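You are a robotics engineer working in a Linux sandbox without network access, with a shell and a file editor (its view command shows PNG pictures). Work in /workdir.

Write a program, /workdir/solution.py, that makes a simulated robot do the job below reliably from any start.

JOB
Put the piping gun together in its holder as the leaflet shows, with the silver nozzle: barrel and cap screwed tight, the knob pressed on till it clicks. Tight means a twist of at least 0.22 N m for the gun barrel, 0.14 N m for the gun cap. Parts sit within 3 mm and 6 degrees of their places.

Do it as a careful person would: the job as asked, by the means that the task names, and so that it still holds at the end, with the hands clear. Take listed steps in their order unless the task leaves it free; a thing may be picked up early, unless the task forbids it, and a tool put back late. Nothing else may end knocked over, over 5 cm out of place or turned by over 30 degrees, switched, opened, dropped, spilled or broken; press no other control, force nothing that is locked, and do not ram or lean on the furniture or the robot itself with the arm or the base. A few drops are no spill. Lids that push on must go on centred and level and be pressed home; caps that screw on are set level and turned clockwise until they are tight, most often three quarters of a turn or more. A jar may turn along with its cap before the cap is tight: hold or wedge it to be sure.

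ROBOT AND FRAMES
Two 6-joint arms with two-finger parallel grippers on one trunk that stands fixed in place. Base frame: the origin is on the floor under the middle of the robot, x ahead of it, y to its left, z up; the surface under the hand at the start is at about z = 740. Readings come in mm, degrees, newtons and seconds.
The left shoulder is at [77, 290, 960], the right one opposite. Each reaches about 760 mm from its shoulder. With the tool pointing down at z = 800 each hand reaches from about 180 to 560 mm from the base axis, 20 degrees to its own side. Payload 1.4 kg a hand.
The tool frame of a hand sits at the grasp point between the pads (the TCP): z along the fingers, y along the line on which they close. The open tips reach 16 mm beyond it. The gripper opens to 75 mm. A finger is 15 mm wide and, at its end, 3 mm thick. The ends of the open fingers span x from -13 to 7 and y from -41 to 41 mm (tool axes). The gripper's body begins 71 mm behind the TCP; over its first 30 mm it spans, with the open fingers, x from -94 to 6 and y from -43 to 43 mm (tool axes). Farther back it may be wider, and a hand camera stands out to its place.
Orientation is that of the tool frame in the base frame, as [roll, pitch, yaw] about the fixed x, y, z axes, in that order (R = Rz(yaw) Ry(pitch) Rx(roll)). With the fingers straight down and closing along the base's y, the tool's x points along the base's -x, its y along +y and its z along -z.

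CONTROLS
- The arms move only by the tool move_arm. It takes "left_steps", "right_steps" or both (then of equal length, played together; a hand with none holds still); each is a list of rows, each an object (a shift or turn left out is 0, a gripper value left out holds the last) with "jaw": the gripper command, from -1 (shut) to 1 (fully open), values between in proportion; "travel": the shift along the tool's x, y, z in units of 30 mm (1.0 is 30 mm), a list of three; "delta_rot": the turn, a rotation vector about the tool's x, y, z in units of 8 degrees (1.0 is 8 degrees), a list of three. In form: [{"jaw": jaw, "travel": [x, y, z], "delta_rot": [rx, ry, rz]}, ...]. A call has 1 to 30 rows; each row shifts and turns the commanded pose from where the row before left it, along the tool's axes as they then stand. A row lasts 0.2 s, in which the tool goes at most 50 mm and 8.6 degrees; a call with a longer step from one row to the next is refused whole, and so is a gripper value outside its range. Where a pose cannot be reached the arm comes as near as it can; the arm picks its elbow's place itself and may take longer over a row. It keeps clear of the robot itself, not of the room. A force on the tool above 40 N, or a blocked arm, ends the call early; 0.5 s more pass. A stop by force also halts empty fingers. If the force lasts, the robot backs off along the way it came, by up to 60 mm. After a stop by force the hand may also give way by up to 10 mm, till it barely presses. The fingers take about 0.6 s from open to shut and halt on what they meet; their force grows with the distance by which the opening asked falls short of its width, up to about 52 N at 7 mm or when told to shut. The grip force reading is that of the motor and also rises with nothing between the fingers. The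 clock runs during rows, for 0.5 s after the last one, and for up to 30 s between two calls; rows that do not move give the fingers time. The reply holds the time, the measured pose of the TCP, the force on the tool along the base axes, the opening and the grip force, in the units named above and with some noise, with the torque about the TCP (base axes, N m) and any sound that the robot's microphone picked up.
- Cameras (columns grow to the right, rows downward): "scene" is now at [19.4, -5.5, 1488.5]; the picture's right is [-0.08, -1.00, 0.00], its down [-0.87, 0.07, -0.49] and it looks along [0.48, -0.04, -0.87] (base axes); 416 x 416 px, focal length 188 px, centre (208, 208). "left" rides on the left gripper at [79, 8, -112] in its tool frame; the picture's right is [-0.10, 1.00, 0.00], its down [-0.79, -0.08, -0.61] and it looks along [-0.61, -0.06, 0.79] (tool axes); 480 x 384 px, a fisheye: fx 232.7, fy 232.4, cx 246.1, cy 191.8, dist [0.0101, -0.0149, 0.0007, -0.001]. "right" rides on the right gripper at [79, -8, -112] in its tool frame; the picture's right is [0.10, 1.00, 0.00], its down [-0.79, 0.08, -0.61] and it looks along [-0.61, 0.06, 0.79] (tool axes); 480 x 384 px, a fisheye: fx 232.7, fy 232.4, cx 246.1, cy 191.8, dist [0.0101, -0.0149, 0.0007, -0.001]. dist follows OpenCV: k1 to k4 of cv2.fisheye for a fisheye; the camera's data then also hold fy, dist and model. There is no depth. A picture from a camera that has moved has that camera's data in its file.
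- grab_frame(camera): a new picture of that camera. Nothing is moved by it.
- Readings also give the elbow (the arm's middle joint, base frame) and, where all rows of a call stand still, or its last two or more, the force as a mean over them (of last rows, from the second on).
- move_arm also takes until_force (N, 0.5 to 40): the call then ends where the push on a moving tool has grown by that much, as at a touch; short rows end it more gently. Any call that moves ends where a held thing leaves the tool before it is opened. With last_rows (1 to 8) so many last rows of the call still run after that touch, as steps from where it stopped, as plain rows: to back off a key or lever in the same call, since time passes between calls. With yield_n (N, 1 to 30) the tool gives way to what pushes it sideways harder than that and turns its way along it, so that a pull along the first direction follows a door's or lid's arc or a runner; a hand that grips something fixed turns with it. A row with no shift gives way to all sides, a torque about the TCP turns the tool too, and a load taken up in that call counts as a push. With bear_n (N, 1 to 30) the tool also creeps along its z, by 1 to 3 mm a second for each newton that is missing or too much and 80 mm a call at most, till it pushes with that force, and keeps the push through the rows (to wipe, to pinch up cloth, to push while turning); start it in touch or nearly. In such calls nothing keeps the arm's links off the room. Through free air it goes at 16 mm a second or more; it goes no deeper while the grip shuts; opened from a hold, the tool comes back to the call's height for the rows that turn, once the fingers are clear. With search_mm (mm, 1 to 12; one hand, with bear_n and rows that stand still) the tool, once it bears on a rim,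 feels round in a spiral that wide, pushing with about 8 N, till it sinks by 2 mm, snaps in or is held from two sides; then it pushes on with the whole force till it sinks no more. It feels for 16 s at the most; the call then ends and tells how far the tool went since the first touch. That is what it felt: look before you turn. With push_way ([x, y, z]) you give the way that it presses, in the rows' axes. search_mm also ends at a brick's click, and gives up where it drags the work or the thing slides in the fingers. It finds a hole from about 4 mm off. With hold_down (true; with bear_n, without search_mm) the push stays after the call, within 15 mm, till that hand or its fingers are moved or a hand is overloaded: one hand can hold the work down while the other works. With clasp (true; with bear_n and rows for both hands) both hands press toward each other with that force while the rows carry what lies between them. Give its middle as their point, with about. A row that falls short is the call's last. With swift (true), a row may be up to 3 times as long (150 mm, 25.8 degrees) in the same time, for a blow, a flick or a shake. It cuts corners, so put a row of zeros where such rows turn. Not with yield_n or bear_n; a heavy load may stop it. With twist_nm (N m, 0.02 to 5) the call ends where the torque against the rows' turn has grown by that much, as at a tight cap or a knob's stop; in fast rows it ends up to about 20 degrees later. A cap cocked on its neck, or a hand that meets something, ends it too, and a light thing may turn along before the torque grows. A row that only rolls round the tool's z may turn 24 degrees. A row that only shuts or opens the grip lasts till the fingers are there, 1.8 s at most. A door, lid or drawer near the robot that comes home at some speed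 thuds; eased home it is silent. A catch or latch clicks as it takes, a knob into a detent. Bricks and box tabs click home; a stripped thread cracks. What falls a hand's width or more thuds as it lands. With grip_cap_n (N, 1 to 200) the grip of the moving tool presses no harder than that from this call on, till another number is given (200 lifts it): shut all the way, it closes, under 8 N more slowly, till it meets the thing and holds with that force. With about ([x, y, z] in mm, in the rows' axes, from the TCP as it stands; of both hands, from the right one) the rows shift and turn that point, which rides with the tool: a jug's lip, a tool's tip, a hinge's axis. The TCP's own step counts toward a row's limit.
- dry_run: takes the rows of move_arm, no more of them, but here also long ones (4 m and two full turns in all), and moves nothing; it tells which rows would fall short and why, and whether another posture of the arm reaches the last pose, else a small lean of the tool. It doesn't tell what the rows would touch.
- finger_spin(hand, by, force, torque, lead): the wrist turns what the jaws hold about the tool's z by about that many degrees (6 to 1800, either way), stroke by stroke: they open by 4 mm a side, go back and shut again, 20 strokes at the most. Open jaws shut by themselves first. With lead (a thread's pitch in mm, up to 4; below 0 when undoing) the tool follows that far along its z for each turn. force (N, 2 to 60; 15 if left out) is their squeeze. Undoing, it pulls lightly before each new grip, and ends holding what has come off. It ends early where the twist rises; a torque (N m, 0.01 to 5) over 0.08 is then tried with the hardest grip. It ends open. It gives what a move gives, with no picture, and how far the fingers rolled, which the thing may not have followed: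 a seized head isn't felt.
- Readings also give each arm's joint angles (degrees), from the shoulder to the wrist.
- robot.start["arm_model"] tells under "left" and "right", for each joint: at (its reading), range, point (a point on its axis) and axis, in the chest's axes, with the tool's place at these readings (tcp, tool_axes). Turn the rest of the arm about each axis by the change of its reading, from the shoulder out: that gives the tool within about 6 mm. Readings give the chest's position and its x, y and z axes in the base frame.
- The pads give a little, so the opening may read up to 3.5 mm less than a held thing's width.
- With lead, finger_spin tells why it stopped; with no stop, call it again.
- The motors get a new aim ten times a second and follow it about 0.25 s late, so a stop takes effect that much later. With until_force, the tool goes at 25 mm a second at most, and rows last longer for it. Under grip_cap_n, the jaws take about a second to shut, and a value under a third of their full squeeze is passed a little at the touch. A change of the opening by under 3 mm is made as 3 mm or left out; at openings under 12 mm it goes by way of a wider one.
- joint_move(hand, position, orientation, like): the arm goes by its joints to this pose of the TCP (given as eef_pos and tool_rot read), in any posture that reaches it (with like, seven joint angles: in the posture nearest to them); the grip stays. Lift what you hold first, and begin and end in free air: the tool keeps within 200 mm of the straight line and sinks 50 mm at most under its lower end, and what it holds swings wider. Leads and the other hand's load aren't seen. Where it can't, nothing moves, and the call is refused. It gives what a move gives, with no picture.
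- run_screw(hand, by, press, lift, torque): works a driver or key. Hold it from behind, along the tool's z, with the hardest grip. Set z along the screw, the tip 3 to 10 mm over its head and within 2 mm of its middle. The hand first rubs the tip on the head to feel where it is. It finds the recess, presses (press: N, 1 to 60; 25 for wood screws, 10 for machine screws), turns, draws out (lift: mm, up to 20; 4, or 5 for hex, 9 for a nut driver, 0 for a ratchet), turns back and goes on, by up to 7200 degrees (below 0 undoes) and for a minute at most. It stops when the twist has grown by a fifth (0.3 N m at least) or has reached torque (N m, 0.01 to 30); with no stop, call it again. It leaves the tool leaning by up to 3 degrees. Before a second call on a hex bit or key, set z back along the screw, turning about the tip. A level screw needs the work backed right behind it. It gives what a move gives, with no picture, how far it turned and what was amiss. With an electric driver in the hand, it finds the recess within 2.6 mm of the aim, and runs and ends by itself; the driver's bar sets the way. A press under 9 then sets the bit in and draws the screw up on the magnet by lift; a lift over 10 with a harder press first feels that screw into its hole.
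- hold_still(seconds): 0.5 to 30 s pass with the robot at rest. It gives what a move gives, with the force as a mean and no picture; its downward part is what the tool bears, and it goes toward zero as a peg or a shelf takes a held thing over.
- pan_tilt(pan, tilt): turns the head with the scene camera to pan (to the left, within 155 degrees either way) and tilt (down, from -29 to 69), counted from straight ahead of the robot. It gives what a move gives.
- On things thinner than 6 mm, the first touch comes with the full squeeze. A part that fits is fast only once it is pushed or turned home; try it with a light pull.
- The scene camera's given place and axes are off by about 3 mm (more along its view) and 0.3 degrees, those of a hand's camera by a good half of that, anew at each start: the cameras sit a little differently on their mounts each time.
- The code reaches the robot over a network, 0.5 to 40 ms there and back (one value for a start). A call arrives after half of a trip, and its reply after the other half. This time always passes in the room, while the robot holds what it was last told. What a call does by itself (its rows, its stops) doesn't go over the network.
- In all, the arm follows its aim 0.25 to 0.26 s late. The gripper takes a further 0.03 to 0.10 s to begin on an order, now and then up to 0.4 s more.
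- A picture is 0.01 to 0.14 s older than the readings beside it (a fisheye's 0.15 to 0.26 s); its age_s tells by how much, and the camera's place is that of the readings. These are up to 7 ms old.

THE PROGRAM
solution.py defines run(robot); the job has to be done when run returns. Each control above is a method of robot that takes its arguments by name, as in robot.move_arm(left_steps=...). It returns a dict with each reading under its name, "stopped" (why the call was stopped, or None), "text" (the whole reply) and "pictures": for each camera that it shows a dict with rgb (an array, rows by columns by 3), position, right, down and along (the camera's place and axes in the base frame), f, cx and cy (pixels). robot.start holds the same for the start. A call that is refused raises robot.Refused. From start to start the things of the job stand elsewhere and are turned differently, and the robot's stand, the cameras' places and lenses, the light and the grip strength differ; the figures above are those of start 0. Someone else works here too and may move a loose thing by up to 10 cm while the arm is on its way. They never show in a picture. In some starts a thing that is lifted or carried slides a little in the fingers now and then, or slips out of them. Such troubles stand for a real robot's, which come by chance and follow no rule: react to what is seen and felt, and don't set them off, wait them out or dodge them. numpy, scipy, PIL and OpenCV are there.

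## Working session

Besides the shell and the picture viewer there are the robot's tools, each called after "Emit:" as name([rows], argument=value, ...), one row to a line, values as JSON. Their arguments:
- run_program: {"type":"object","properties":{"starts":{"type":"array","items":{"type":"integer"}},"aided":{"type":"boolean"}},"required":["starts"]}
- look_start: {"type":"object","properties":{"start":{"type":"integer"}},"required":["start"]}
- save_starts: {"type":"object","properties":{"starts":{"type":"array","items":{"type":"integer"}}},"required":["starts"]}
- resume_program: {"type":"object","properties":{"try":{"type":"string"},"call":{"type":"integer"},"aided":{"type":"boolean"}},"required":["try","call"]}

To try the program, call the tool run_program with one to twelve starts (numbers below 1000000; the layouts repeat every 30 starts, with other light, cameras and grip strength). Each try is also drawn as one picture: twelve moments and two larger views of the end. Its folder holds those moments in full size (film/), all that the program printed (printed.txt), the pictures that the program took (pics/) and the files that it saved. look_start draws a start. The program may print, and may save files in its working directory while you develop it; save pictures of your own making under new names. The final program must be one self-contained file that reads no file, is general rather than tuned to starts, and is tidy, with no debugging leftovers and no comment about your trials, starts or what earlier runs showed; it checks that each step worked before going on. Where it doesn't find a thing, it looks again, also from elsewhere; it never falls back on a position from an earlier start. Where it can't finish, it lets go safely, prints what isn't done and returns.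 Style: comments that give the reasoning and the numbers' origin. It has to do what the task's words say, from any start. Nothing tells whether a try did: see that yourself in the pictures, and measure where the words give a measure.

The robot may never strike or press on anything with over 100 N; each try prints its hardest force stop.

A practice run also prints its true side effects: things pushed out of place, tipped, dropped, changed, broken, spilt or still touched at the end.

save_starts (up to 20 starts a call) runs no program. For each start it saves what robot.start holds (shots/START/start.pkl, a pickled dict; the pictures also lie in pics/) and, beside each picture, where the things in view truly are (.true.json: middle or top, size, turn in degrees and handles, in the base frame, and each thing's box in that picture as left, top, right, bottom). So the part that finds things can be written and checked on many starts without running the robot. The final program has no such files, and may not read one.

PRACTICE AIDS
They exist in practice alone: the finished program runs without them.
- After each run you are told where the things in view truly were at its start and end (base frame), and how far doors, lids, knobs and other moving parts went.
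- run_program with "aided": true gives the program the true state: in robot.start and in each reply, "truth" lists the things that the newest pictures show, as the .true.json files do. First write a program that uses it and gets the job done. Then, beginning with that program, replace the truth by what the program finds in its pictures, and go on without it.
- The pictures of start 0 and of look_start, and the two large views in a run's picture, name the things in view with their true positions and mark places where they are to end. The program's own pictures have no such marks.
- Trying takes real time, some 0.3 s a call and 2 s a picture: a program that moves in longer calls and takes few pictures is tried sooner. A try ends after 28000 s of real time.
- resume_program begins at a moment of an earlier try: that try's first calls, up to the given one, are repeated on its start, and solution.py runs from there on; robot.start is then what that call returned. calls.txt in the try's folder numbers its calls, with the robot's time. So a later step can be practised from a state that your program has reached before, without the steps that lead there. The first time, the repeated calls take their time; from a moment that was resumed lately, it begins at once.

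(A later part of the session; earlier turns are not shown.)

```bash
cd /workdir && cat src/00_head.py src/10_geometry.py src/30_shapes.py
```

```text
"""Puts the piping gun together in its holder, in the leaflet's order: collar, silver nozzle (tip
down), barrel (screwed tight), plunger, cap (screwed tight), green sleeve, knob (till it clicks).

The hands truly lie some millimetres and degrees from where they are read, and the parts fit within
about a millimetre. So all is measured from the holder, with the hands' own cameras:

1. The head's camera finds the holder and the loose parts by their colours and outlines.
2. Each hand looks at the holder from six sides, which calibrates its arm.
3. Each part is looked at from close by, pinched, measured in the fingers, lowered on to the gun by
   feel, fastened where that is asked, and checked in a picture before the next one is begun.

A step that fails raises Trouble. The part is then sought afresh, wherever and however it now lies.
Lengths are in mm and angles in degrees; poses are 4 x 4 matrices, in the base frame unless told.
"""
from contextlib import suppress
from dataclasses import dataclass
from functools import cache, cached_property
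from itertools import product

import cv2
import numpy as np
from scipy import ndimage
from scipy.sparse import csgraph
from scipy.spatial.transform import Rotation

X, Y, Z = np.eye(3)


# ---------------------------------------------------------------- rigid motions

def norm(v):
    return np.linalg.norm(v, axis=-1)


def unit(v):
    v = np.asarray(v, float)
    return v / (norm(v)[..., None] + 1e-12)


def wrap(angle, period=360):
    return (angle + period / 2) % period - period / 2


def ramp(value, low, high):
    return np.clip((value - low) / (high - low), 0, 1)


def shift(*p):
    """Pure translation(s), given as a vector or as x, y, z."""
    p = np.asarray(p[0] if len(p) == 1 else p, float)
    T = np.tile(np.eye(4), p.shape[:-1] + (1, 1))
    T[..., :3, 3] = p
    return T


def turn(axis, angle):
    """Rotation(s) about the coordinate axis 0, 1 or 2."""
    a = np.radians(angle)
    T = np.tile(np.eye(4), np.shape(a) + (1, 1))
    i, j = (axis + 1) % 3, (axis + 2) % 3
    T[..., i, i] = T[..., j, j] = np.cos(a)
    T[..., j, i], T[..., i, j] = np.sin(a), -np.sin(a)
    return T


def frame(R, p=(0, 0, 0)):
    T = np.eye(4)
    T[:3, :3], T[:3, 3] = R, p
    return T


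def inverse(T):
    out = np.array(T)
    out[..., :3, :3] = np.swapaxes(T[..., :3, :3], -1, -2)
    out[..., :3, 3] = -(T[..., :3, :3] * T[..., :3, 3:]).sum(-2)
    return out


def carry(T, points):
    """Points, given in the frame(s) T, in the outer frame."""
    points = np.asarray(points, float)
    if T.ndim > 2 and points.ndim > 1:
        return points @ np.swapaxes(T[..., :3, :3], -1, -2) + T[..., None, :3, 3]
    return (points @ T[:3, :3].T if T.ndim == 2 else T[..., :3, :3] @ points) + T[..., :3, 3]


def motion(x):
    """The motion with the shift x[:3] and the rotation vector x[3:]."""
    return frame(cv2.Rodrigues(np.radians(np.asarray(x[3:], float)))[0], x[:3])


def amounts(T):
    """The inverse of motion()."""
    return np.r_[T[:3, 3], Rotation.from_matrix(T[:3, :3]).as_rotvec(degrees=True)]


def adjoint(T):
    """Takes a small motion from the frame T into the outer frame."""
    A = np.zeros((6, 6))
    A[:3, :3] = A[3:, 3:] = T[:3, :3]
    A[:3, 3:] = np.radians(np.cross(T[:3, 3], T[:3, :3].T).T)
    return A


def swing(a, b):
    """The least rotation that takes the direction a to the direction b."""
    c = np.cross(a, b)
    return motion(np.r_[0, 0, 0, unit(c) * np.degrees(np.arctan2(norm(c), np.dot(a, b)))])


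def angle_between(a, b):
    return np.degrees(np.arccos(np.clip((unit(a) * unit(b)).sum(-1), -1, 1)))


def heading(v):
    return np.degrees(np.arctan2(v[..., 1], v[..., 0]))


def spread(*deviations):
    return np.diag(np.square(np.array(deviations, float)))


def ranked(options):
    """Options (merit, ...), the best first."""
    return sorted(options, key=lambda option: -option[0])


def best(options):
    return ranked(options)[0]


# ---------------------------------------------------------------- shapes of the things

class Shape:
    """What a camera sees of a thing (its edges), what it hides, and the room that it takes.

    lines: (from, to[, facing]); rings: (radius, z[, 1 or -1 if only its near or far half shows]);
    stripes: dark rings painted on the side; flanks: (r0, z0, r1, z1), outlines of a cone;
    inside: tells which points lie in the material; blocks: (centre, half size, is round).
    """

    def __init__(self, inside, blocks, lines=(), rings=(), stripes=(), flanks=(), pitch=1.5):
        self.inside, self.blocks, self.flanks, self.pitch = inside, blocks, flanks, pitch
        rows = []
        for a, b, *facing in lines:
            a, b = np.array(a, float), np.array(b, float)
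            for t in self.stations(norm(b - a)):
                rows.append([*(a + t * (b - a)), *unit(b - a), *(facing or [(0, 0, 0)])[0], 0])
        for dark, group in enumerate((rings, stripes)):
            for r, z, *half in group:
                for a in np.linspace(0, 2 * np.pi, int(2 * np.pi * r / pitch), endpoint=False):
                    out = np.array([np.cos(a), np.sin(a), 0])
                    rows.append([*(r * out + z * Z), *np.cross(Z, out), *out * sum(half), dark])
        self.rows = np.array(rows)

    def stations(self, length):
        return np.linspace(0, 1, max(2, int(length / self.pitch)) + 2)[1:-1]

    def edges(self, eye):
        """Points, directions and stripe marks of the edges that face the eye."""
        rows = [self.rows[((eye - self.rows[:, :3]) * self.rows[:, 6:9]).sum(1) >= 0]]
        for r0, z0, r1, z1 in self.flanks:
            c = (r0 + (r1 - r0) * (eye[2] - z0) / (z1 - z0)) / (np.hypot(*eye[:2]) + 1e-9)
            for sign in (-1, 1) if abs(c) < 1 else ():
                a = np.arctan2(eye[1], eye[0]) + sign * np.arccos(c)
                out = np.array([np.cos(a), np.sin(a), 0])
                low, high = r0 * out + z0 * Z, r1 * out + z1 * Z
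                rows.append([[*(low + t * (high - low)), *unit(high - low), 0, 0, 0, 0]
                             for t in self.stations(z1 - z0)])
        rows = np.vstack(rows)
        return rows[:, :3], rows[:, 3:6], rows[:, 9] > 0


def turned(profile, blocks, trim=None, **edges):
    """A round part from its (r, z) section; blocks are (radius, z from, z to)."""
    # The section is drawn at 4 cells a mm and shrunk by 0.5 mm, so an edge does not hide itself.
    grid = np.zeros((600, 140), np.uint8)
    cv2.fillPoly(grid, [np.round((np.array(profile) + [0, 2]) * 64).astype(np.int32)], 1, shift=4)
    grid = cv2.erode(grid, np.ones((5, 5), np.uint8), borderType=cv2.BORDER_REPLICATE) > 0

    def inside(P):
        i = np.clip((P[..., 2] * 4 + 8.5).astype(int), 0, 599)
        j = np.minimum((np.hypot(P[..., 0], P[..., 1]) * 4 + .5).astype(int), 139)
        return grid[i, j] & trim(P) if trim else grid[i, j]

    return Shape(inside, [((0, 0, (a + b) / 2), (r, r, (b - a) / 2), True) for r, a, b in blocks],
                 **edges)


def rectangle(x, y):
    return np.array([(x, y), (-x, y), (-x, -y), (x, -y)])


def hexagon(across):
    a = np.radians(np.arange(0, 360, 60))
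    return across / np.sqrt(3) * np.c_[np.cos(a), np.sin(a)]


def across_flats(P):
    x, y = np.abs(P[..., 0]), np.abs(P[..., 1])
    return np.maximum(2 * y, np.sqrt(3) * x + y)


def loop(corners, z):
    return [((*a, z), (*b, z)) for a, b in zip(corners, np.roll(corners, 1, 0))]


def posts(corners, z0, z1):
    return [((*a, z0), (*a, z1)) for a in corners]


def holder_shape():
    """A foot plate with two ears, two walls, and a top plate with a six-sided pocket and a hole."""
    def inside(P):
        x, y, z = np.abs(P[..., 0]), np.abs(P[..., 1]), P[..., 2]
        top = ((np.maximum(x, y) < 35.5) & (z > 43.4) & (z < 57.2) & (np.hypot(x, y) > 16.2)
               & ((z < 48.3) | (across_flats(P) > 51 + 2 * np.maximum(0, z - 55.1))))
        walls = (x < 33.2) & (y > 27.8) & (y < 34.2) & (z < 44)
        return top | walls | (z < 3.2) & ((x < 39.2) & (y < 44.2) | (x < 11.7) & (y < 66.5))

    lines = (loop(rectangle(36, 36), 57.7) + posts(rectangle(36, 36), 42.9, 57.7)
             + loop(hexagon(53.9), 57.7) + loop(hexagon(50), 55.6)
             + posts(rectangle(33.7, 34.7), 3.7, 42.9) + posts(rectangle(33.7, 27.3), 3.7, 42.9))
    for s in (-1, 1):
        lines.append(((36 * s, -36, 42.9), (36 * s, 36, 42.9)))
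        # Of a thin plate's two edges only the one that borders on the table is sharp.
        for a, b, out, thick in (((39.8 * s, -44.8), (39.8 * s, 44.8), s * X, 3.7),
                                 ((12.2, 44.8 * s), (39.8, 44.8 * s), s * Y, 3.7),
                                 ((-12.2, 44.8 * s), (-39.8, 44.8 * s), s * Y, 3.7),
                                 ((-12.2, 67 * s), (12.2, 67 * s), s * Y, 3),
                                 ((12.2, 44.8 * s), (12.2, 67 * s), X, 3),
                                 ((-12.2, 44.8 * s), (-12.2, 67 * s), -X, 3)):
            lines += [((*a, 0), (*b, 0), out), ((*a, thick), (*b, thick), -out)]
    return Shape(inside, [((0, 0, 29), (36, 36, 28.7), False), ((0, 0, 2), (40, 45, 2), False),
                          ((0, 0, 3), (12, 67, 4), False)],
                 lines, rings=[(15.7, 48.7), (15.7, 42.9)], pitch=2)


# Sizes in mm, from edge fits to the hand cameras' pictures. A part's z runs up its axis from its
# lower end, as it sits in the finished gun.
SHAPES = {
    "holder": holder_shape(),
    "collar": turned(
        [(15, 0), (30, 0), (30, 23.6), (22.4, 23.6), (20.6, 22.9), (20.6, 4), (15, 4)], [(27, 0, 23.6)],
        trim=lambda P: across_flats(P) < 48,
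        lines=loop(hexagon(49), 0) + loop(hexagon(49), 23.6) + posts(hexagon(49), 0, 23.6),
        rings=[(22.4, 23.6, 1), (20.5, 22.9, -1), (15, 4, 1), (15, 0, -1)]),
    "nozzle": turned(
        [(4.6, 0), (6.1, 0), (14.2, 31.1), (19.5, 31.1), (19.5, 32.8), (12.3, 32.8)],
        [(8, 0, 10), (11, 10, 20), (14, 20, 31), (19.5, 31, 33)],
        rings=[(19.5, 32.8), (19.5, 31.1, 1), (12.3, 32.8), (6.1, 0)], flanks=[(6.1, 0, 14.2, 31.1)]),
    "barrel": turned(
        [(0, 0), (20.2, 0), (20.2, 89.5), (0, 89.5)], [(20, 0, 90)],
        rings=[(19.4, 0, -1), (19.4, 89.5, -1), (20.2, 1.7, 1), (20.2, 19.8), (20.2, 77.6),
               (20.2, 87.2, 1), (13, 0), (19, 89.5)],
        stripes=[(20.25, z) for z in (30, 40, 50, 60, 70)], flanks=[(20.2, 1.7, 20.2, 87.2)]),
    "plunger": turned(
        [(0, 0), (14.5, 0), (16.8, 2.3), (16.8, 13.8), (6, 13.8), (6, 134), (0, 134)],
        [(17, 0, 14), (6, 14, 135)],
        rings=[(14.5, 0), (16.8, 13.8), (4.8, 133.7, -1)], stripes=[(17.1, 7.2)],
        flanks=[(16.7, 2.3, 16.7, 13.8), (6, 13.8, 6, 133)]),
    "cap": turned(
        [(21, 0), (25.9, 0), (25.9, 16), (23.9, 17.3), (6.5, 17.3), (6.5, 15), (21, 15)],
        [(26, 0, 18)],
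        rings=[(25.9, 0), (23.9, 17.3, -1), (6.5, 17.3)], flanks=[(25.9, 0, 25.9, 16)]),
    "sleeve": turned(
        [(6.6, 0), (11.4, 0), (11.4, 21.9), (7, 21.9), (6.6, 21)], [(11.5, 0, 22)],
        rings=[(11.3, 0), (11.4, 21.9), (7, 21.9, 1), (6.6, 21, -1)],
        flanks=[(11.3, 0, 11.4, 21.9)], pitch=1),
    "knob": turned(
        [(0, 0), (12.3, 0), (12.3, 9.2), (16.9, 9.2), (16.9, 19.1), (14, 22.2), (0, 22.2)],
        [(12.5, 0, 9), (17, 9, 23)],
        rings=[(12.3, 0), (16.9, 9.2), (16.9, 19.1), (14, 22.2)],
        flanks=[(16.9, 9.2, 16.9, 19.1), (12.3, 0, 12.3, 9.2)], pitch=1),
}
```

```bash
cd /workdir && cat src/40_camera.py src/60_survey.py
```

```text
# ---------------------------------------------------------------- pictures

# Corners of one finger in the tool's frame, y counted outward from its pad.
FINGER = np.array([(7, 0, 16), (7, 3, 16), (-2, 0, 16), (-2, 3, 16), (7, 7, -15), (7, 24, -54),
                   (7, 24, -70), (7, 0, -70), (-62, 0, -64), (-62, 24, -64), (-19, 0, -3)], float)
SIGHT_STEPS = np.cumsum(np.linspace(1, 3.5, 60))     # mm along a line of sight, to test what hides


def camera_pose(data):
    axes = np.c_[data["right"], data["down"], data["along"]]
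    return frame(Rotation.from_matrix(axes).as_matrix(), data["position"])


@dataclass
class Fit:
    pose: np.ndarray
    information: np.ndarray      # of a small motion in the thing's own frame
    score: float                 # share of the expected edges that were found, 0 to 1


class Picture:
    def __init__(self, data):
        self.rgb = data["rgb"].astype(np.float32)
        self.pose = camera_pose(data)
        self.dist = data.get("dist")
        self.focal = np.array([data["f"], data.get("fy", data["f"])])
        self.centre = np.array([data["cx"], data["cy"]]) - .5    # counted from pixel centres
        self.usable = np.zeros(self.rgb.shape[:2], np.uint8)
        self.usable[3:-3, 3:-3] = 1
        if self.dist is not None:                                # a fisheye's corners are black
            v, u = np.indices(self.usable.shape)
            self.usable[np.hypot(u - self.centre[0], v - self.centre[1]) > 238] = 0

    def bent(self, angle):
        # Beyond the lens's field (1.4 rad) the polynomial would fold back into the picture.
        return np.polyval([*self.dist[::-1], 1], np.minimum(angle, 1.4) ** 2)

    def pixels(self, points):
        P = carry(inverse(self.pose), points)
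        if self.dist is None:
            return P[..., :2] / np.maximum(P[..., 2:], 1e-6) * self.focal + self.centre
        r = np.hypot(P[..., 0], P[..., 1]) + 1e-9
        angle = np.arctan2(r, P[..., 2])
        return P[..., :2] * (angle * self.bent(angle) / r)[..., None] * self.focal + self.centre

    def rays(self, uv):
        m = (np.asarray(uv, float) - self.centre) / self.focal
        if self.dist is None:
            ahead = np.ones_like(m[..., :1])
        else:
            angle = d = norm(m)[..., None] + 1e-9
            for _ in range(5):
                angle = d / self.bent(angle)
            m, ahead = m / d * np.sin(angle), np.cos(angle)
        return unit(np.concatenate([m, ahead], -1)) @ self.pose[:3, :3].T

    def on_level(self, uv, z):
        """The points at the height z that these pixels show."""
        d, eye = self.rays(uv), self.pose[:3, 3]
        return eye + d * ((z - eye[2]) / np.minimum(d[..., 2], -1e-3))[..., None]

    def colours(self, uv):
        return cv2.remap(self.rgb, uv.astype(np.float32), None, cv2.INTER_CUBIC,
                         borderMode=cv2.BORDER_REPLICATE)

    @staticmethod
    def lookup(image, uv):
        i = np.clip(np.round(uv).astype(int), 0, np.array(image.shape[1::-1]) - 1)
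        return image[i[..., 1], i[..., 0]]

    def hide_fingers(self, tool, width):
        hand = np.zeros_like(self.usable)
        hand[262:] = 1                                           # the gripper's body
        for side in (-1, 1):
            P = (FINGER + Y * width / 2) * [1, side, 1]
            P = np.vstack([(P[:, None] * t + P * (1 - t)).reshape(-1, 3) for t in (.25, .5)])
            outline = cv2.convexHull(np.round(self.pixels(carry(tool, P))).astype(np.int32))
            cv2.fillConvexPoly(hand, outline, 1)
        self.usable[cv2.dilate(hand, np.ones((7, 7), np.uint8)) > 0] = 0

    def in_sight(self, name, pose, others):
        """The edges of a thing that neither it, the fingers nor the others (name: pose) hide."""
        shape, eye = SHAPES[name], carry(inverse(pose), self.pose[:3, 3])
        P, D, stripe = shape.edges(eye)
        keep = np.flatnonzero(self.lookup(self.usable, self.pixels(carry(pose, P))))
        sight = P[keep, None] + unit(eye - P[keep])[:, None] * SIGHT_STEPS[:, None]
        hidden = shape.inside(sight).any(1)
        for other, place in others.items():
            if other != name and norm(place[:3, 3] - pose[:3, 3]) < 260:
                hidden |= SHAPES[other].inside(carry(inverse(place) @ pose, sight)).any(1)
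        keep = keep[~hidden]
        # Seen end on, the edges of a side crowd into a few pixels; there they count only once.
        cells = np.round(self.pixels(carry(pose, P[keep])) / 2) @ (1, 1e4)
        keep = keep[np.unique(cells, return_index=True)[1]]
        return P[keep], D[keep], stripe[keep]

    def traced(self, pose, P, D):
        """Pixels, directions and normals of edges in the picture."""
        uv = self.pixels(carry(pose, P))
        along = unit(self.pixels(carry(pose, P + .2 * D)) - uv)
        return uv, along, along[..., ::-1] * [1, -1]

    @cached_property
    def grain(self):
        """Each pixel's edge direction as a tensor, faded out under 3 grey levels a pixel (noise)."""
        smooth = cv2.GaussianBlur(self.rgb, (0, 0), 1.2)
        gx, gy = cv2.Sobel(smooth, -1, 1, 0) / 8, cv2.Sobel(smooth, -1, 0, 1) / 8
        G = np.dstack([(gx * gx).mean(-1), (gx * gy).mean(-1), (gy * gy).mean(-1)])
        return G * (self.usable / (G[..., 0] + G[..., 2] + 9))[..., None]

    def best_of(self, name, poses, others):
        """(Merit, pose) of the one among like poses whose edges lie best along the picture's."""
        middle = poses[len(poses) // 2]
        P, D, stripe = self.in_sight(name, middle, others)
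        P, D = P[~stripe], D[~stripe]
        if len(P) < 12:
            return -1, middle
        P, D = P[::len(P) // 120 + 1], D[::len(P) // 120 + 1]
        nx, ny = self.traced(middle, P, D)[2].T
        # Less 0.35 of the edge strength, so that clutter of all directions scores next to nothing.
        merit = (self.lookup(self.grain, self.pixels(carry(poses, P)))
                 * np.c_[nx * nx - .35, 2 * nx * ny, ny * ny - .35]).sum(-1).mean(-1)
        return merit.max(), poses[merit.argmax()]

    def nearest_edges(self, uv, along, normal, stripe, reach):
        """Offset along its normal, and weight, of the edge (or dark line) next to each point."""
        s = np.arange(-reach - 2, reach + 2.01, .5)
        across = uv[:, None] + normal[:, None] * s[:, None]
        c = sum(self.colours(across + k * along[:, None]) for k in (-1, 0, 1)) / 3
        step = np.sqrt(np.square(c[:, 4:-2] - c[:, 2:-4]).mean(-1))
        valley = np.minimum(c[:, 6:], c[:, :-6]).mean(-1) - c[:, 3:-3].mean(-1)
        strength, s = np.where(stripe[:, None], valley, step), s[4:-4]
        a, b, c = strength[:, :-2], strength[:, 1:-1], strength[:, 2:]
        merit = ((b >= a) & (b > c)) * np.sqrt(np.maximum(b, 0)) * np.exp(-(s / reach) ** 2)
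        at = np.arange(len(uv)), merit.argmax(1)
        a, b, c = a[at], b[at], c[at]
        weight = np.clip((b - 3) / 10, 0, 1) * (merit[at] > 0)
        peak = s[at[1]] + .25 * (a - c) / np.minimum(a - 2 * b + c, -1e-6)
        return np.where(weight > 0, peak, 0), weight

    def fit(self, name, guess, doubt, others, start=None, reaches=(6, 4, 3, 2, 2, 1.5)):
        """Moves a thing's edges onto the picture's; doubt is the covariance of the guess."""
        pose, prior = guess if start is None else start, np.linalg.inv(doubt)
        nudges = np.array([motion(x) for x in np.eye(6) * .02])
        for reach in reaches:
            P, D, stripe = self.in_sight(name, pose, others)
            if len(P) < 12:
                return Fit(guess, np.zeros((6, 6)), 0.)
            uv, along, normal = self.traced(pose, P, D)
            offset, weight = self.nearest_edges(uv, along, normal, stripe, reach)
            J = ((self.pixels(carry(pose @ nudges, P)) - uv) * normal).sum(-1).T / .02
            pull, x = prior @ amounts(inverse(guess) @ pose), np.zeros(6)
            for scale in reach * np.array([1, .6, .4, .3]):      # stray edges count less and less
                w = weight / (1 + ((offset - J @ x) / scale) ** 2) ** 2
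                information = J.T * w @ J
                x = np.linalg.solve(information + prior, J.T @ (w * offset) - pull)
            pose = pose @ motion(x)
        found = weight * (np.abs(offset - J @ x) < .8)
        found *= self.straight(uv + normal * offset[:, None], normal)
        return Fit(pose, information, float(found.sum() / max(len(P), 40)))    # a glimpse proves little

    def straight(self, uv, normal):
        """1 where the edges round a pixel run as expected, 0 on speckle, which has edges every way."""
        xx, xy, yy = self.lookup(cv2.GaussianBlur(self.grain, (0, 0), 1.5), uv).T
        nx, ny = normal.T
        return ramp((xx * nx * nx + 2 * xy * nx * ny + yy * ny * ny) / (xx + yy + 1e-9), .6, .85)

    def ring(self, pose, radius, z):
        """Logarithms of the colours along a circle round a thing's axis."""
        points = carry(pose @ turn(2, np.arange(0, 360, 15)), (radius, 0, z))
        return np.log(np.abs(self.colours(self.pixels(points)[None])[0]) + 4)

    def hollow(self, pose, inner, outer, z):
        """How much darker a thing's face at z is at one radius than at another, from 0 to 1."""
        return ramp(np.mean(self.ring(pose, outer, z) - self.ring(pose, inner, z)), .05, .35)

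    def steel_in(self, collar):
        """Whether the collar's floor is covered: steel mirrors only half of the pink round it."""
        floor, rim = (self.ring(collar, radius, z) @ (1, -1, 0) for radius, z in ((17, 5.5), (22.9, 23.6)))
        return np.percentile(floor, 20) < .88 * np.median(rim)

    def last_line(self, pose, others):
        """How plainly the barrel's line 20 mm from its top shows; there is none 20 from its foot."""
        P, D, stripe = self.in_sight("barrel", pose, others)
        last = stripe & (P[:, 2] > 65)
        if last.sum() < 8:
            return 0.
        return self.nearest_edges(*self.traced(pose, P[last], D[last]), stripe[last], 1.5)[1].mean()


# ---------------------------------------------------------------- finding things by colour

TABLE = 740.
MAP_ORIGIN, MAP_CELL, MAP_SIZE = np.array([0., -800.]), 4., (250, 400)   # what the arms can sweep
TINT = {"holder": "dark", "collar": "pink", "nozzle": "grey", "barrel": "white",
        "plunger": "white", "cap": "pink", "sleeve": "green", "knob": "pink"}
# A lying part, by its shape: the height of its origin over the table, and the slope of its axis.
RIMS = {"collar": [(24.5, 0)], "nozzle": [(5.6, 23.3)], "barrel": [(20, 0)], "plunger": [(17, -4.7)],
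        "cap": [(25.9, 0)], "sleeve": [(11.3, 0)], "knob": [(16.9, 0), (11, 26.6)]}
# Tilts at which an upturned part's middle is 10 degrees or more past the rim that it stood on.
TOPPLES = {"collar": 102, "nozzle": 108, "cap": 102, "knob": 102}


def map_cells():
    return MAP_ORIGIN + MAP_CELL * np.moveaxis(np.indices(MAP_SIZE), 0, -1)


def on_map(cells, points):
    return Picture.lookup(cells, (points[..., 1::-1] - MAP_ORIGIN[::-1]) / MAP_CELL)


def length_of(name):
    return max(centre[2] + half[2] for centre, half, _ in SHAPES[name].blocks)


def middle_of(name, pose):
    return carry(pose, Z * length_of(name) / 2)


def end_for_end(name):
    return shift(0, 0, length_of(name)) @ turn(1, 180)


def top_toward(name, pose, eye):
    """1 where a part's top faces the eye, -1 where its foot does, 0 where its side does."""
    return unit(eye - middle_of(name, pose)) @ pose[:3, 2]


def is_lying(pose):
    return abs(pose[2, 2]) < .7


def is_upturned(pose):
    return pose[2, 2] < -.7


def as_laid_out(name, pose):
    """Parts are laid out on the bare table, standing as they go into the gun; only the barrel lies."""
    tilt, height = (90, 20) if name == "barrel" else (0, 0)
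    return abs(angle_between(pose[:3, 2], Z) - tilt) < 5 and pose[2, 3] - TABLE < height + 7


def hull_points(block):
    centre, (x, y, z), is_round = block
    corners = hexagon(2 * x * .93) if is_round else rectangle(x, y)
    return np.vstack([np.c_[corners, np.full(len(corners), s * z)] for s in (-1, 1)]) + centre


def resting_poses(name, step):
    """The ways in which a thing can rest on the table, with its middle over the origin."""
    ways = [turn(2, a) for a in range(0, 180, step)] if name == "holder" else [np.eye(4)]
    if name not in ("holder", "plunger", "sleeve"):
        ways.append(end_for_end(name))
    for radius, slope in RIMS.get(name, ()):
        lying = shift(0, 0, radius) @ turn(1, 90 - slope) @ turn(2, 30)
        ways += [turn(2, a) @ lying for a in range(0, 360, step)]
    return [shift(*-middle_of(name, T)[:2], TABLE) @ T for T in ways]


def toppling_poses(name):
    """Ways to let go of an upturned part so that it falls on to its side, and not back."""
    ways = turn(2, np.arange(0, 360, 30)) @ turn(1, TOPPLES[name]) @ turn(2, 30) if name in TOPPLES else ()
    return [shift(*-middle_of(name, T)[:2], TABLE - carry(T, skin(name))[:, 2].min()) @ T for T in ways]


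def propped_poses(name):
    """Ways in which a fallen part may lean against something, or lie on the nozzle block, 20 high."""
    ways = [turn(2, a) @ turn(1, tilt) for tilt in range(0, 181, 15)
            for a in np.linspace(0, 360, 1 + int(24 * np.sin(np.radians(tilt))), endpoint=False)]
    return [shift(0, 0, TABLE + z - carry(T, skin(name))[:, 2].min()) @ T for T in ways for z in (0, 20)]


@cache
def skin(name):
    """Points all over a thing's surface; the nozzle's cone is left out, for it mirrors the table."""
    grid = np.moveaxis(np.mgrid[-42:43:1.5, -69:70:1.5, -.8:137:1.5], 0, -1)
    solid = SHAPES[name].inside(grid)
    points = grid[solid & ~ndimage.binary_erosion(solid)]
    return points[points[:, 2] > 24] if name == "nozzle" else points


class Colours:
    """A picture's colours as ratios to the table's, which takes out the light's and the lens's cast."""

    def __init__(self, picture, ground):
        """ground: cells of the map that are bare table for the most part."""
        self.picture = picture
        self.zoom = 2 if picture.dist is None else .35           # makes a pixel about 2 mm
        self.cell_pixels = self.pixels(np.dstack([map_cells(), np.full(MAP_SIZE, TABLE)]))
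        usable, rgb = (cv2.resize(image, None, fx=self.zoom, fy=self.zoom,
                                  interpolation=cv2.INTER_LINEAR if self.zoom > 1 else cv2.INTER_AREA)
                       for image in (picture.usable, picture.rgb))
        self.seen = usable > 0
        sample = self.cell_pixels[ground & Picture.lookup(self.seen, self.cell_pixels)]
        if not len(sample):
            raise Trouble("the table is not in sight")
        rgb = (rgb + 4) / np.median(Picture.lookup(rgb + 4, sample), 0)
        logs, wide = np.log(rgb), np.log(cv2.GaussianBlur(rgb, (0, 0), 3))
        light, red, blue = logs.mean(-1), logs[..., 0] - logs[..., 1], logs[..., 2] - logs[..., 1]
        # Against the blue-grey table, whose own ratios scatter by 0.02 and stay the same in shadow,
        # pink has red 0.5 and blue 0.1, green red -0.4, wood and gold blue -0.4 or less, and white,
        # steel and the holder red - blue 0.1 to 0.15. A black hole takes the hue of its rim.
        plain = ramp(red, .25, .15) * ramp(red, -.12, -.02) * ramp(blue, -.25, -.15)
        plain_rim = ramp(norm(wide - wide.mean(-1, keepdims=True)), .25, .15)
        grey = plain * ramp(red - blue, .03, .11)
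        self.maps = {
            "table": ramp(np.hypot(red, blue), .085, .04) * ramp(light, -.7, -.45) * ramp(light, .35, .2),
            "pink": ramp(red, .12, .36) * ramp(blue, -.06, .02),
            "green": ramp(red, -.05, -.22),
            "white": grey * ramp(light, -.55, -.25),
            "dark": np.maximum(plain * ramp(light, -.3, -.5), plain_rim * ramp(light, -1, -1.2)),
            "grey": plain_rim * np.maximum(grey, ramp(light, -.5, -.8))}

    def pixels(self, points):
        return (self.picture.pixels(points) + .5) * self.zoom - .5

    def on_level(self, uv, z):
        return self.picture.on_level((uv + .5) / self.zoom - .5, z)

    def outline(self, name, pose, margin):
        mask = np.zeros(self.seen.shape, np.uint8)
        for centre, half, is_round in SHAPES[name].blocks:
            uv = self.pixels(carry(pose, hull_points((centre, np.add(half, margin), is_round))))
            cv2.fillConvexPoly(mask, cv2.convexHull(np.round(uv).astype(np.int32)), 1)
        return mask > 0

    def table_top(self):
        """Of the map's cells: those within the table's edges, and those of them that are covered."""
        bare = (Picture.lookup(self.maps["table"], self.cell_pixels) > .5).astype(np.uint8)
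        bare = cv2.morphologyEx(bare, cv2.MORPH_OPEN, np.ones((3, 3), np.uint8))
        _, labels, stats, _ = cv2.connectedComponentsWithStats(bare)
        if len(stats) < 2:
            raise Trouble("the table is not in sight")
        cells = cv2.findNonZero((labels == 1 + stats[1:, cv2.CC_STAT_AREA].argmax()).astype(np.uint8))
        # What hides a corner of the table lies outside the hull, but within the rectangle.
        shapes = cv2.convexHull(cells), np.int32(cv2.boxPoints(cv2.minAreaRect(cells)))
        hull, box = (ndimage.binary_erosion(cv2.fillConvexPoly(0 * bare, corners, 1), iterations=2)
                     for corners in shapes)
        return hull, box & (bare == 0)

    def keep_to(self, cells):
        """Leaves out all that lies off these cells of the map."""
        v, u = np.indices(self.seen.shape)
        self.seen &= on_map(cells, self.on_level(np.dstack([u, v]), TABLE))

    def table_around(self, name, pose):
        """The share of bare table in a band round a thing's outline."""
        band = self.outline(name, pose, 16) & ~self.outline(name, pose, 6) & self.seen
        return self.maps["table"][band].sum() / (band.sum() + 1)

    def tint(self, name):
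        return (self.maps[TINT[name]] * self.seen).astype(np.float32)

    def match(self, name, pose, tint, reach=12):
        """Slides a thing's outline over its colour: the best overlap (Dice's, 0 to 1) and its pose."""
        uv = self.pixels(carry(pose, skin(name)))
        corner = np.floor(uv.min(0)).astype(int) - 5
        size = np.ceil(uv.max(0)).astype(int) + 6 - corner
        if size.max() > 250:
            return 0., pose
        shape = np.zeros(size[::-1], np.float32)
        shape[tuple(np.round(uv - corner).astype(int).T[::-1])] = 1
        shape = cv2.morphologyEx(shape, cv2.MORPH_CLOSE, np.ones((2, 2)))
        around = cv2.dilate(shape, np.ones((9, 9)))
        shape = cv2.GaussianBlur(shape, (0, 0), 1)
        colour, seen = (cv2.warpAffine(image, np.c_[np.eye(2), reach - corner], tuple(size + 2 * reach))
                        for image in (tint, self.seen.astype(np.float32)))
        # What is out of sight counts as half a miss.
        both, theirs, ours = (cv2.matchTemplate(a, b, cv2.TM_CCORR) for a, b in (
            (colour, shape), (colour * colour, around), (.5 + .5 * seen, shape * shape)))
        overlap = 2 * both / (theirs + ours)
        moved = np.array(np.unravel_index(overlap.argmax(), overlap.shape))[::-1] - reach
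        middle = carry(pose, skin(name).mean(0))
        return float(overlap.max()), shift(
            self.on_level(self.pixels(middle) + moved, middle[2]) - middle) @ pose

    def patches(self, name, step):
        """For each patch of a thing's colour: (overlap, pose) of each way in which it might rest there."""
        tint = self.tint(name)
        centre, (radius, _, _), _ = max(SHAPES[name].blocks, key=lambda block: block[1][0])
        glow = cv2.GaussianBlur(tint, (0, 0), radius / 3)
        v, u = np.nonzero((glow == cv2.dilate(glow, np.ones((15, 15)))) & (glow > .07))
        ways = [(way, carry(way, centre)) for way in resting_poses(name, step)]
        for k in np.argsort(-glow[v, u])[:14]:
            pixel = np.array([u[k], v[k]])
            yield [self.match(name, shift(self.on_level(pixel, bulk[2]) - bulk) @ way, tint)
                   for way, bulk in ways]

    def likeness(self, name, overlap, pose):
        """From above the collar and the nozzle are dark inside, and the cap, as pink and wide, is not."""
        if not as_laid_out(name, pose):
            return .7 * overlap
        if name == "cap":
            return overlap * (1 - .5 * self.picture.hollow(pose, 12, 21, 17))
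        mouth = {"collar": (9, 23, 23), "nozzle": (3, 16, 33)}.get(name)
        return overlap * (.5 + .5 * self.picture.hollow(pose, *mouth)) if mouth else overlap

    def candidates(self, name):
        """(Likeness, pose) of a thing at each patch of its colour, the best first."""
        found = [best((self.likeness(name, *way), way[1]) for way in ways)
                 for ways in self.patches(name, 15 if name in ("holder", "barrel", "plunger") else 45)]
        return ranked(item for item in found if item[0] > .3)

    def assign(self, names, holder):
        """name: its candidates, less those that another thing explains better."""
        def nearness(pose):          # the gun's parts lie round the holder; the mill's begin 490 from it
            return np.interp(norm((pose - holder)[:2, 3]), (350, 480, 500), (1, .75, 0))

        left = {name: ranked((score * nearness(pose), pose) for score, pose in self.candidates(name)
                             if nearness(pose)) for name in names}
        done = {}
        while any(left.values()):
            name = max(left, key=lambda n: left[n][0][0] if left[n] else 0)
            done[name] = left.pop(name)
            taken = self.outline(name, done[name][0][1], 2)
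            left = {n: [c for c in found if Picture.lookup(
                taken, self.pixels(carry(c[1], skin(n)))).mean() < .5] for n, found in left.items()}
        return done
```

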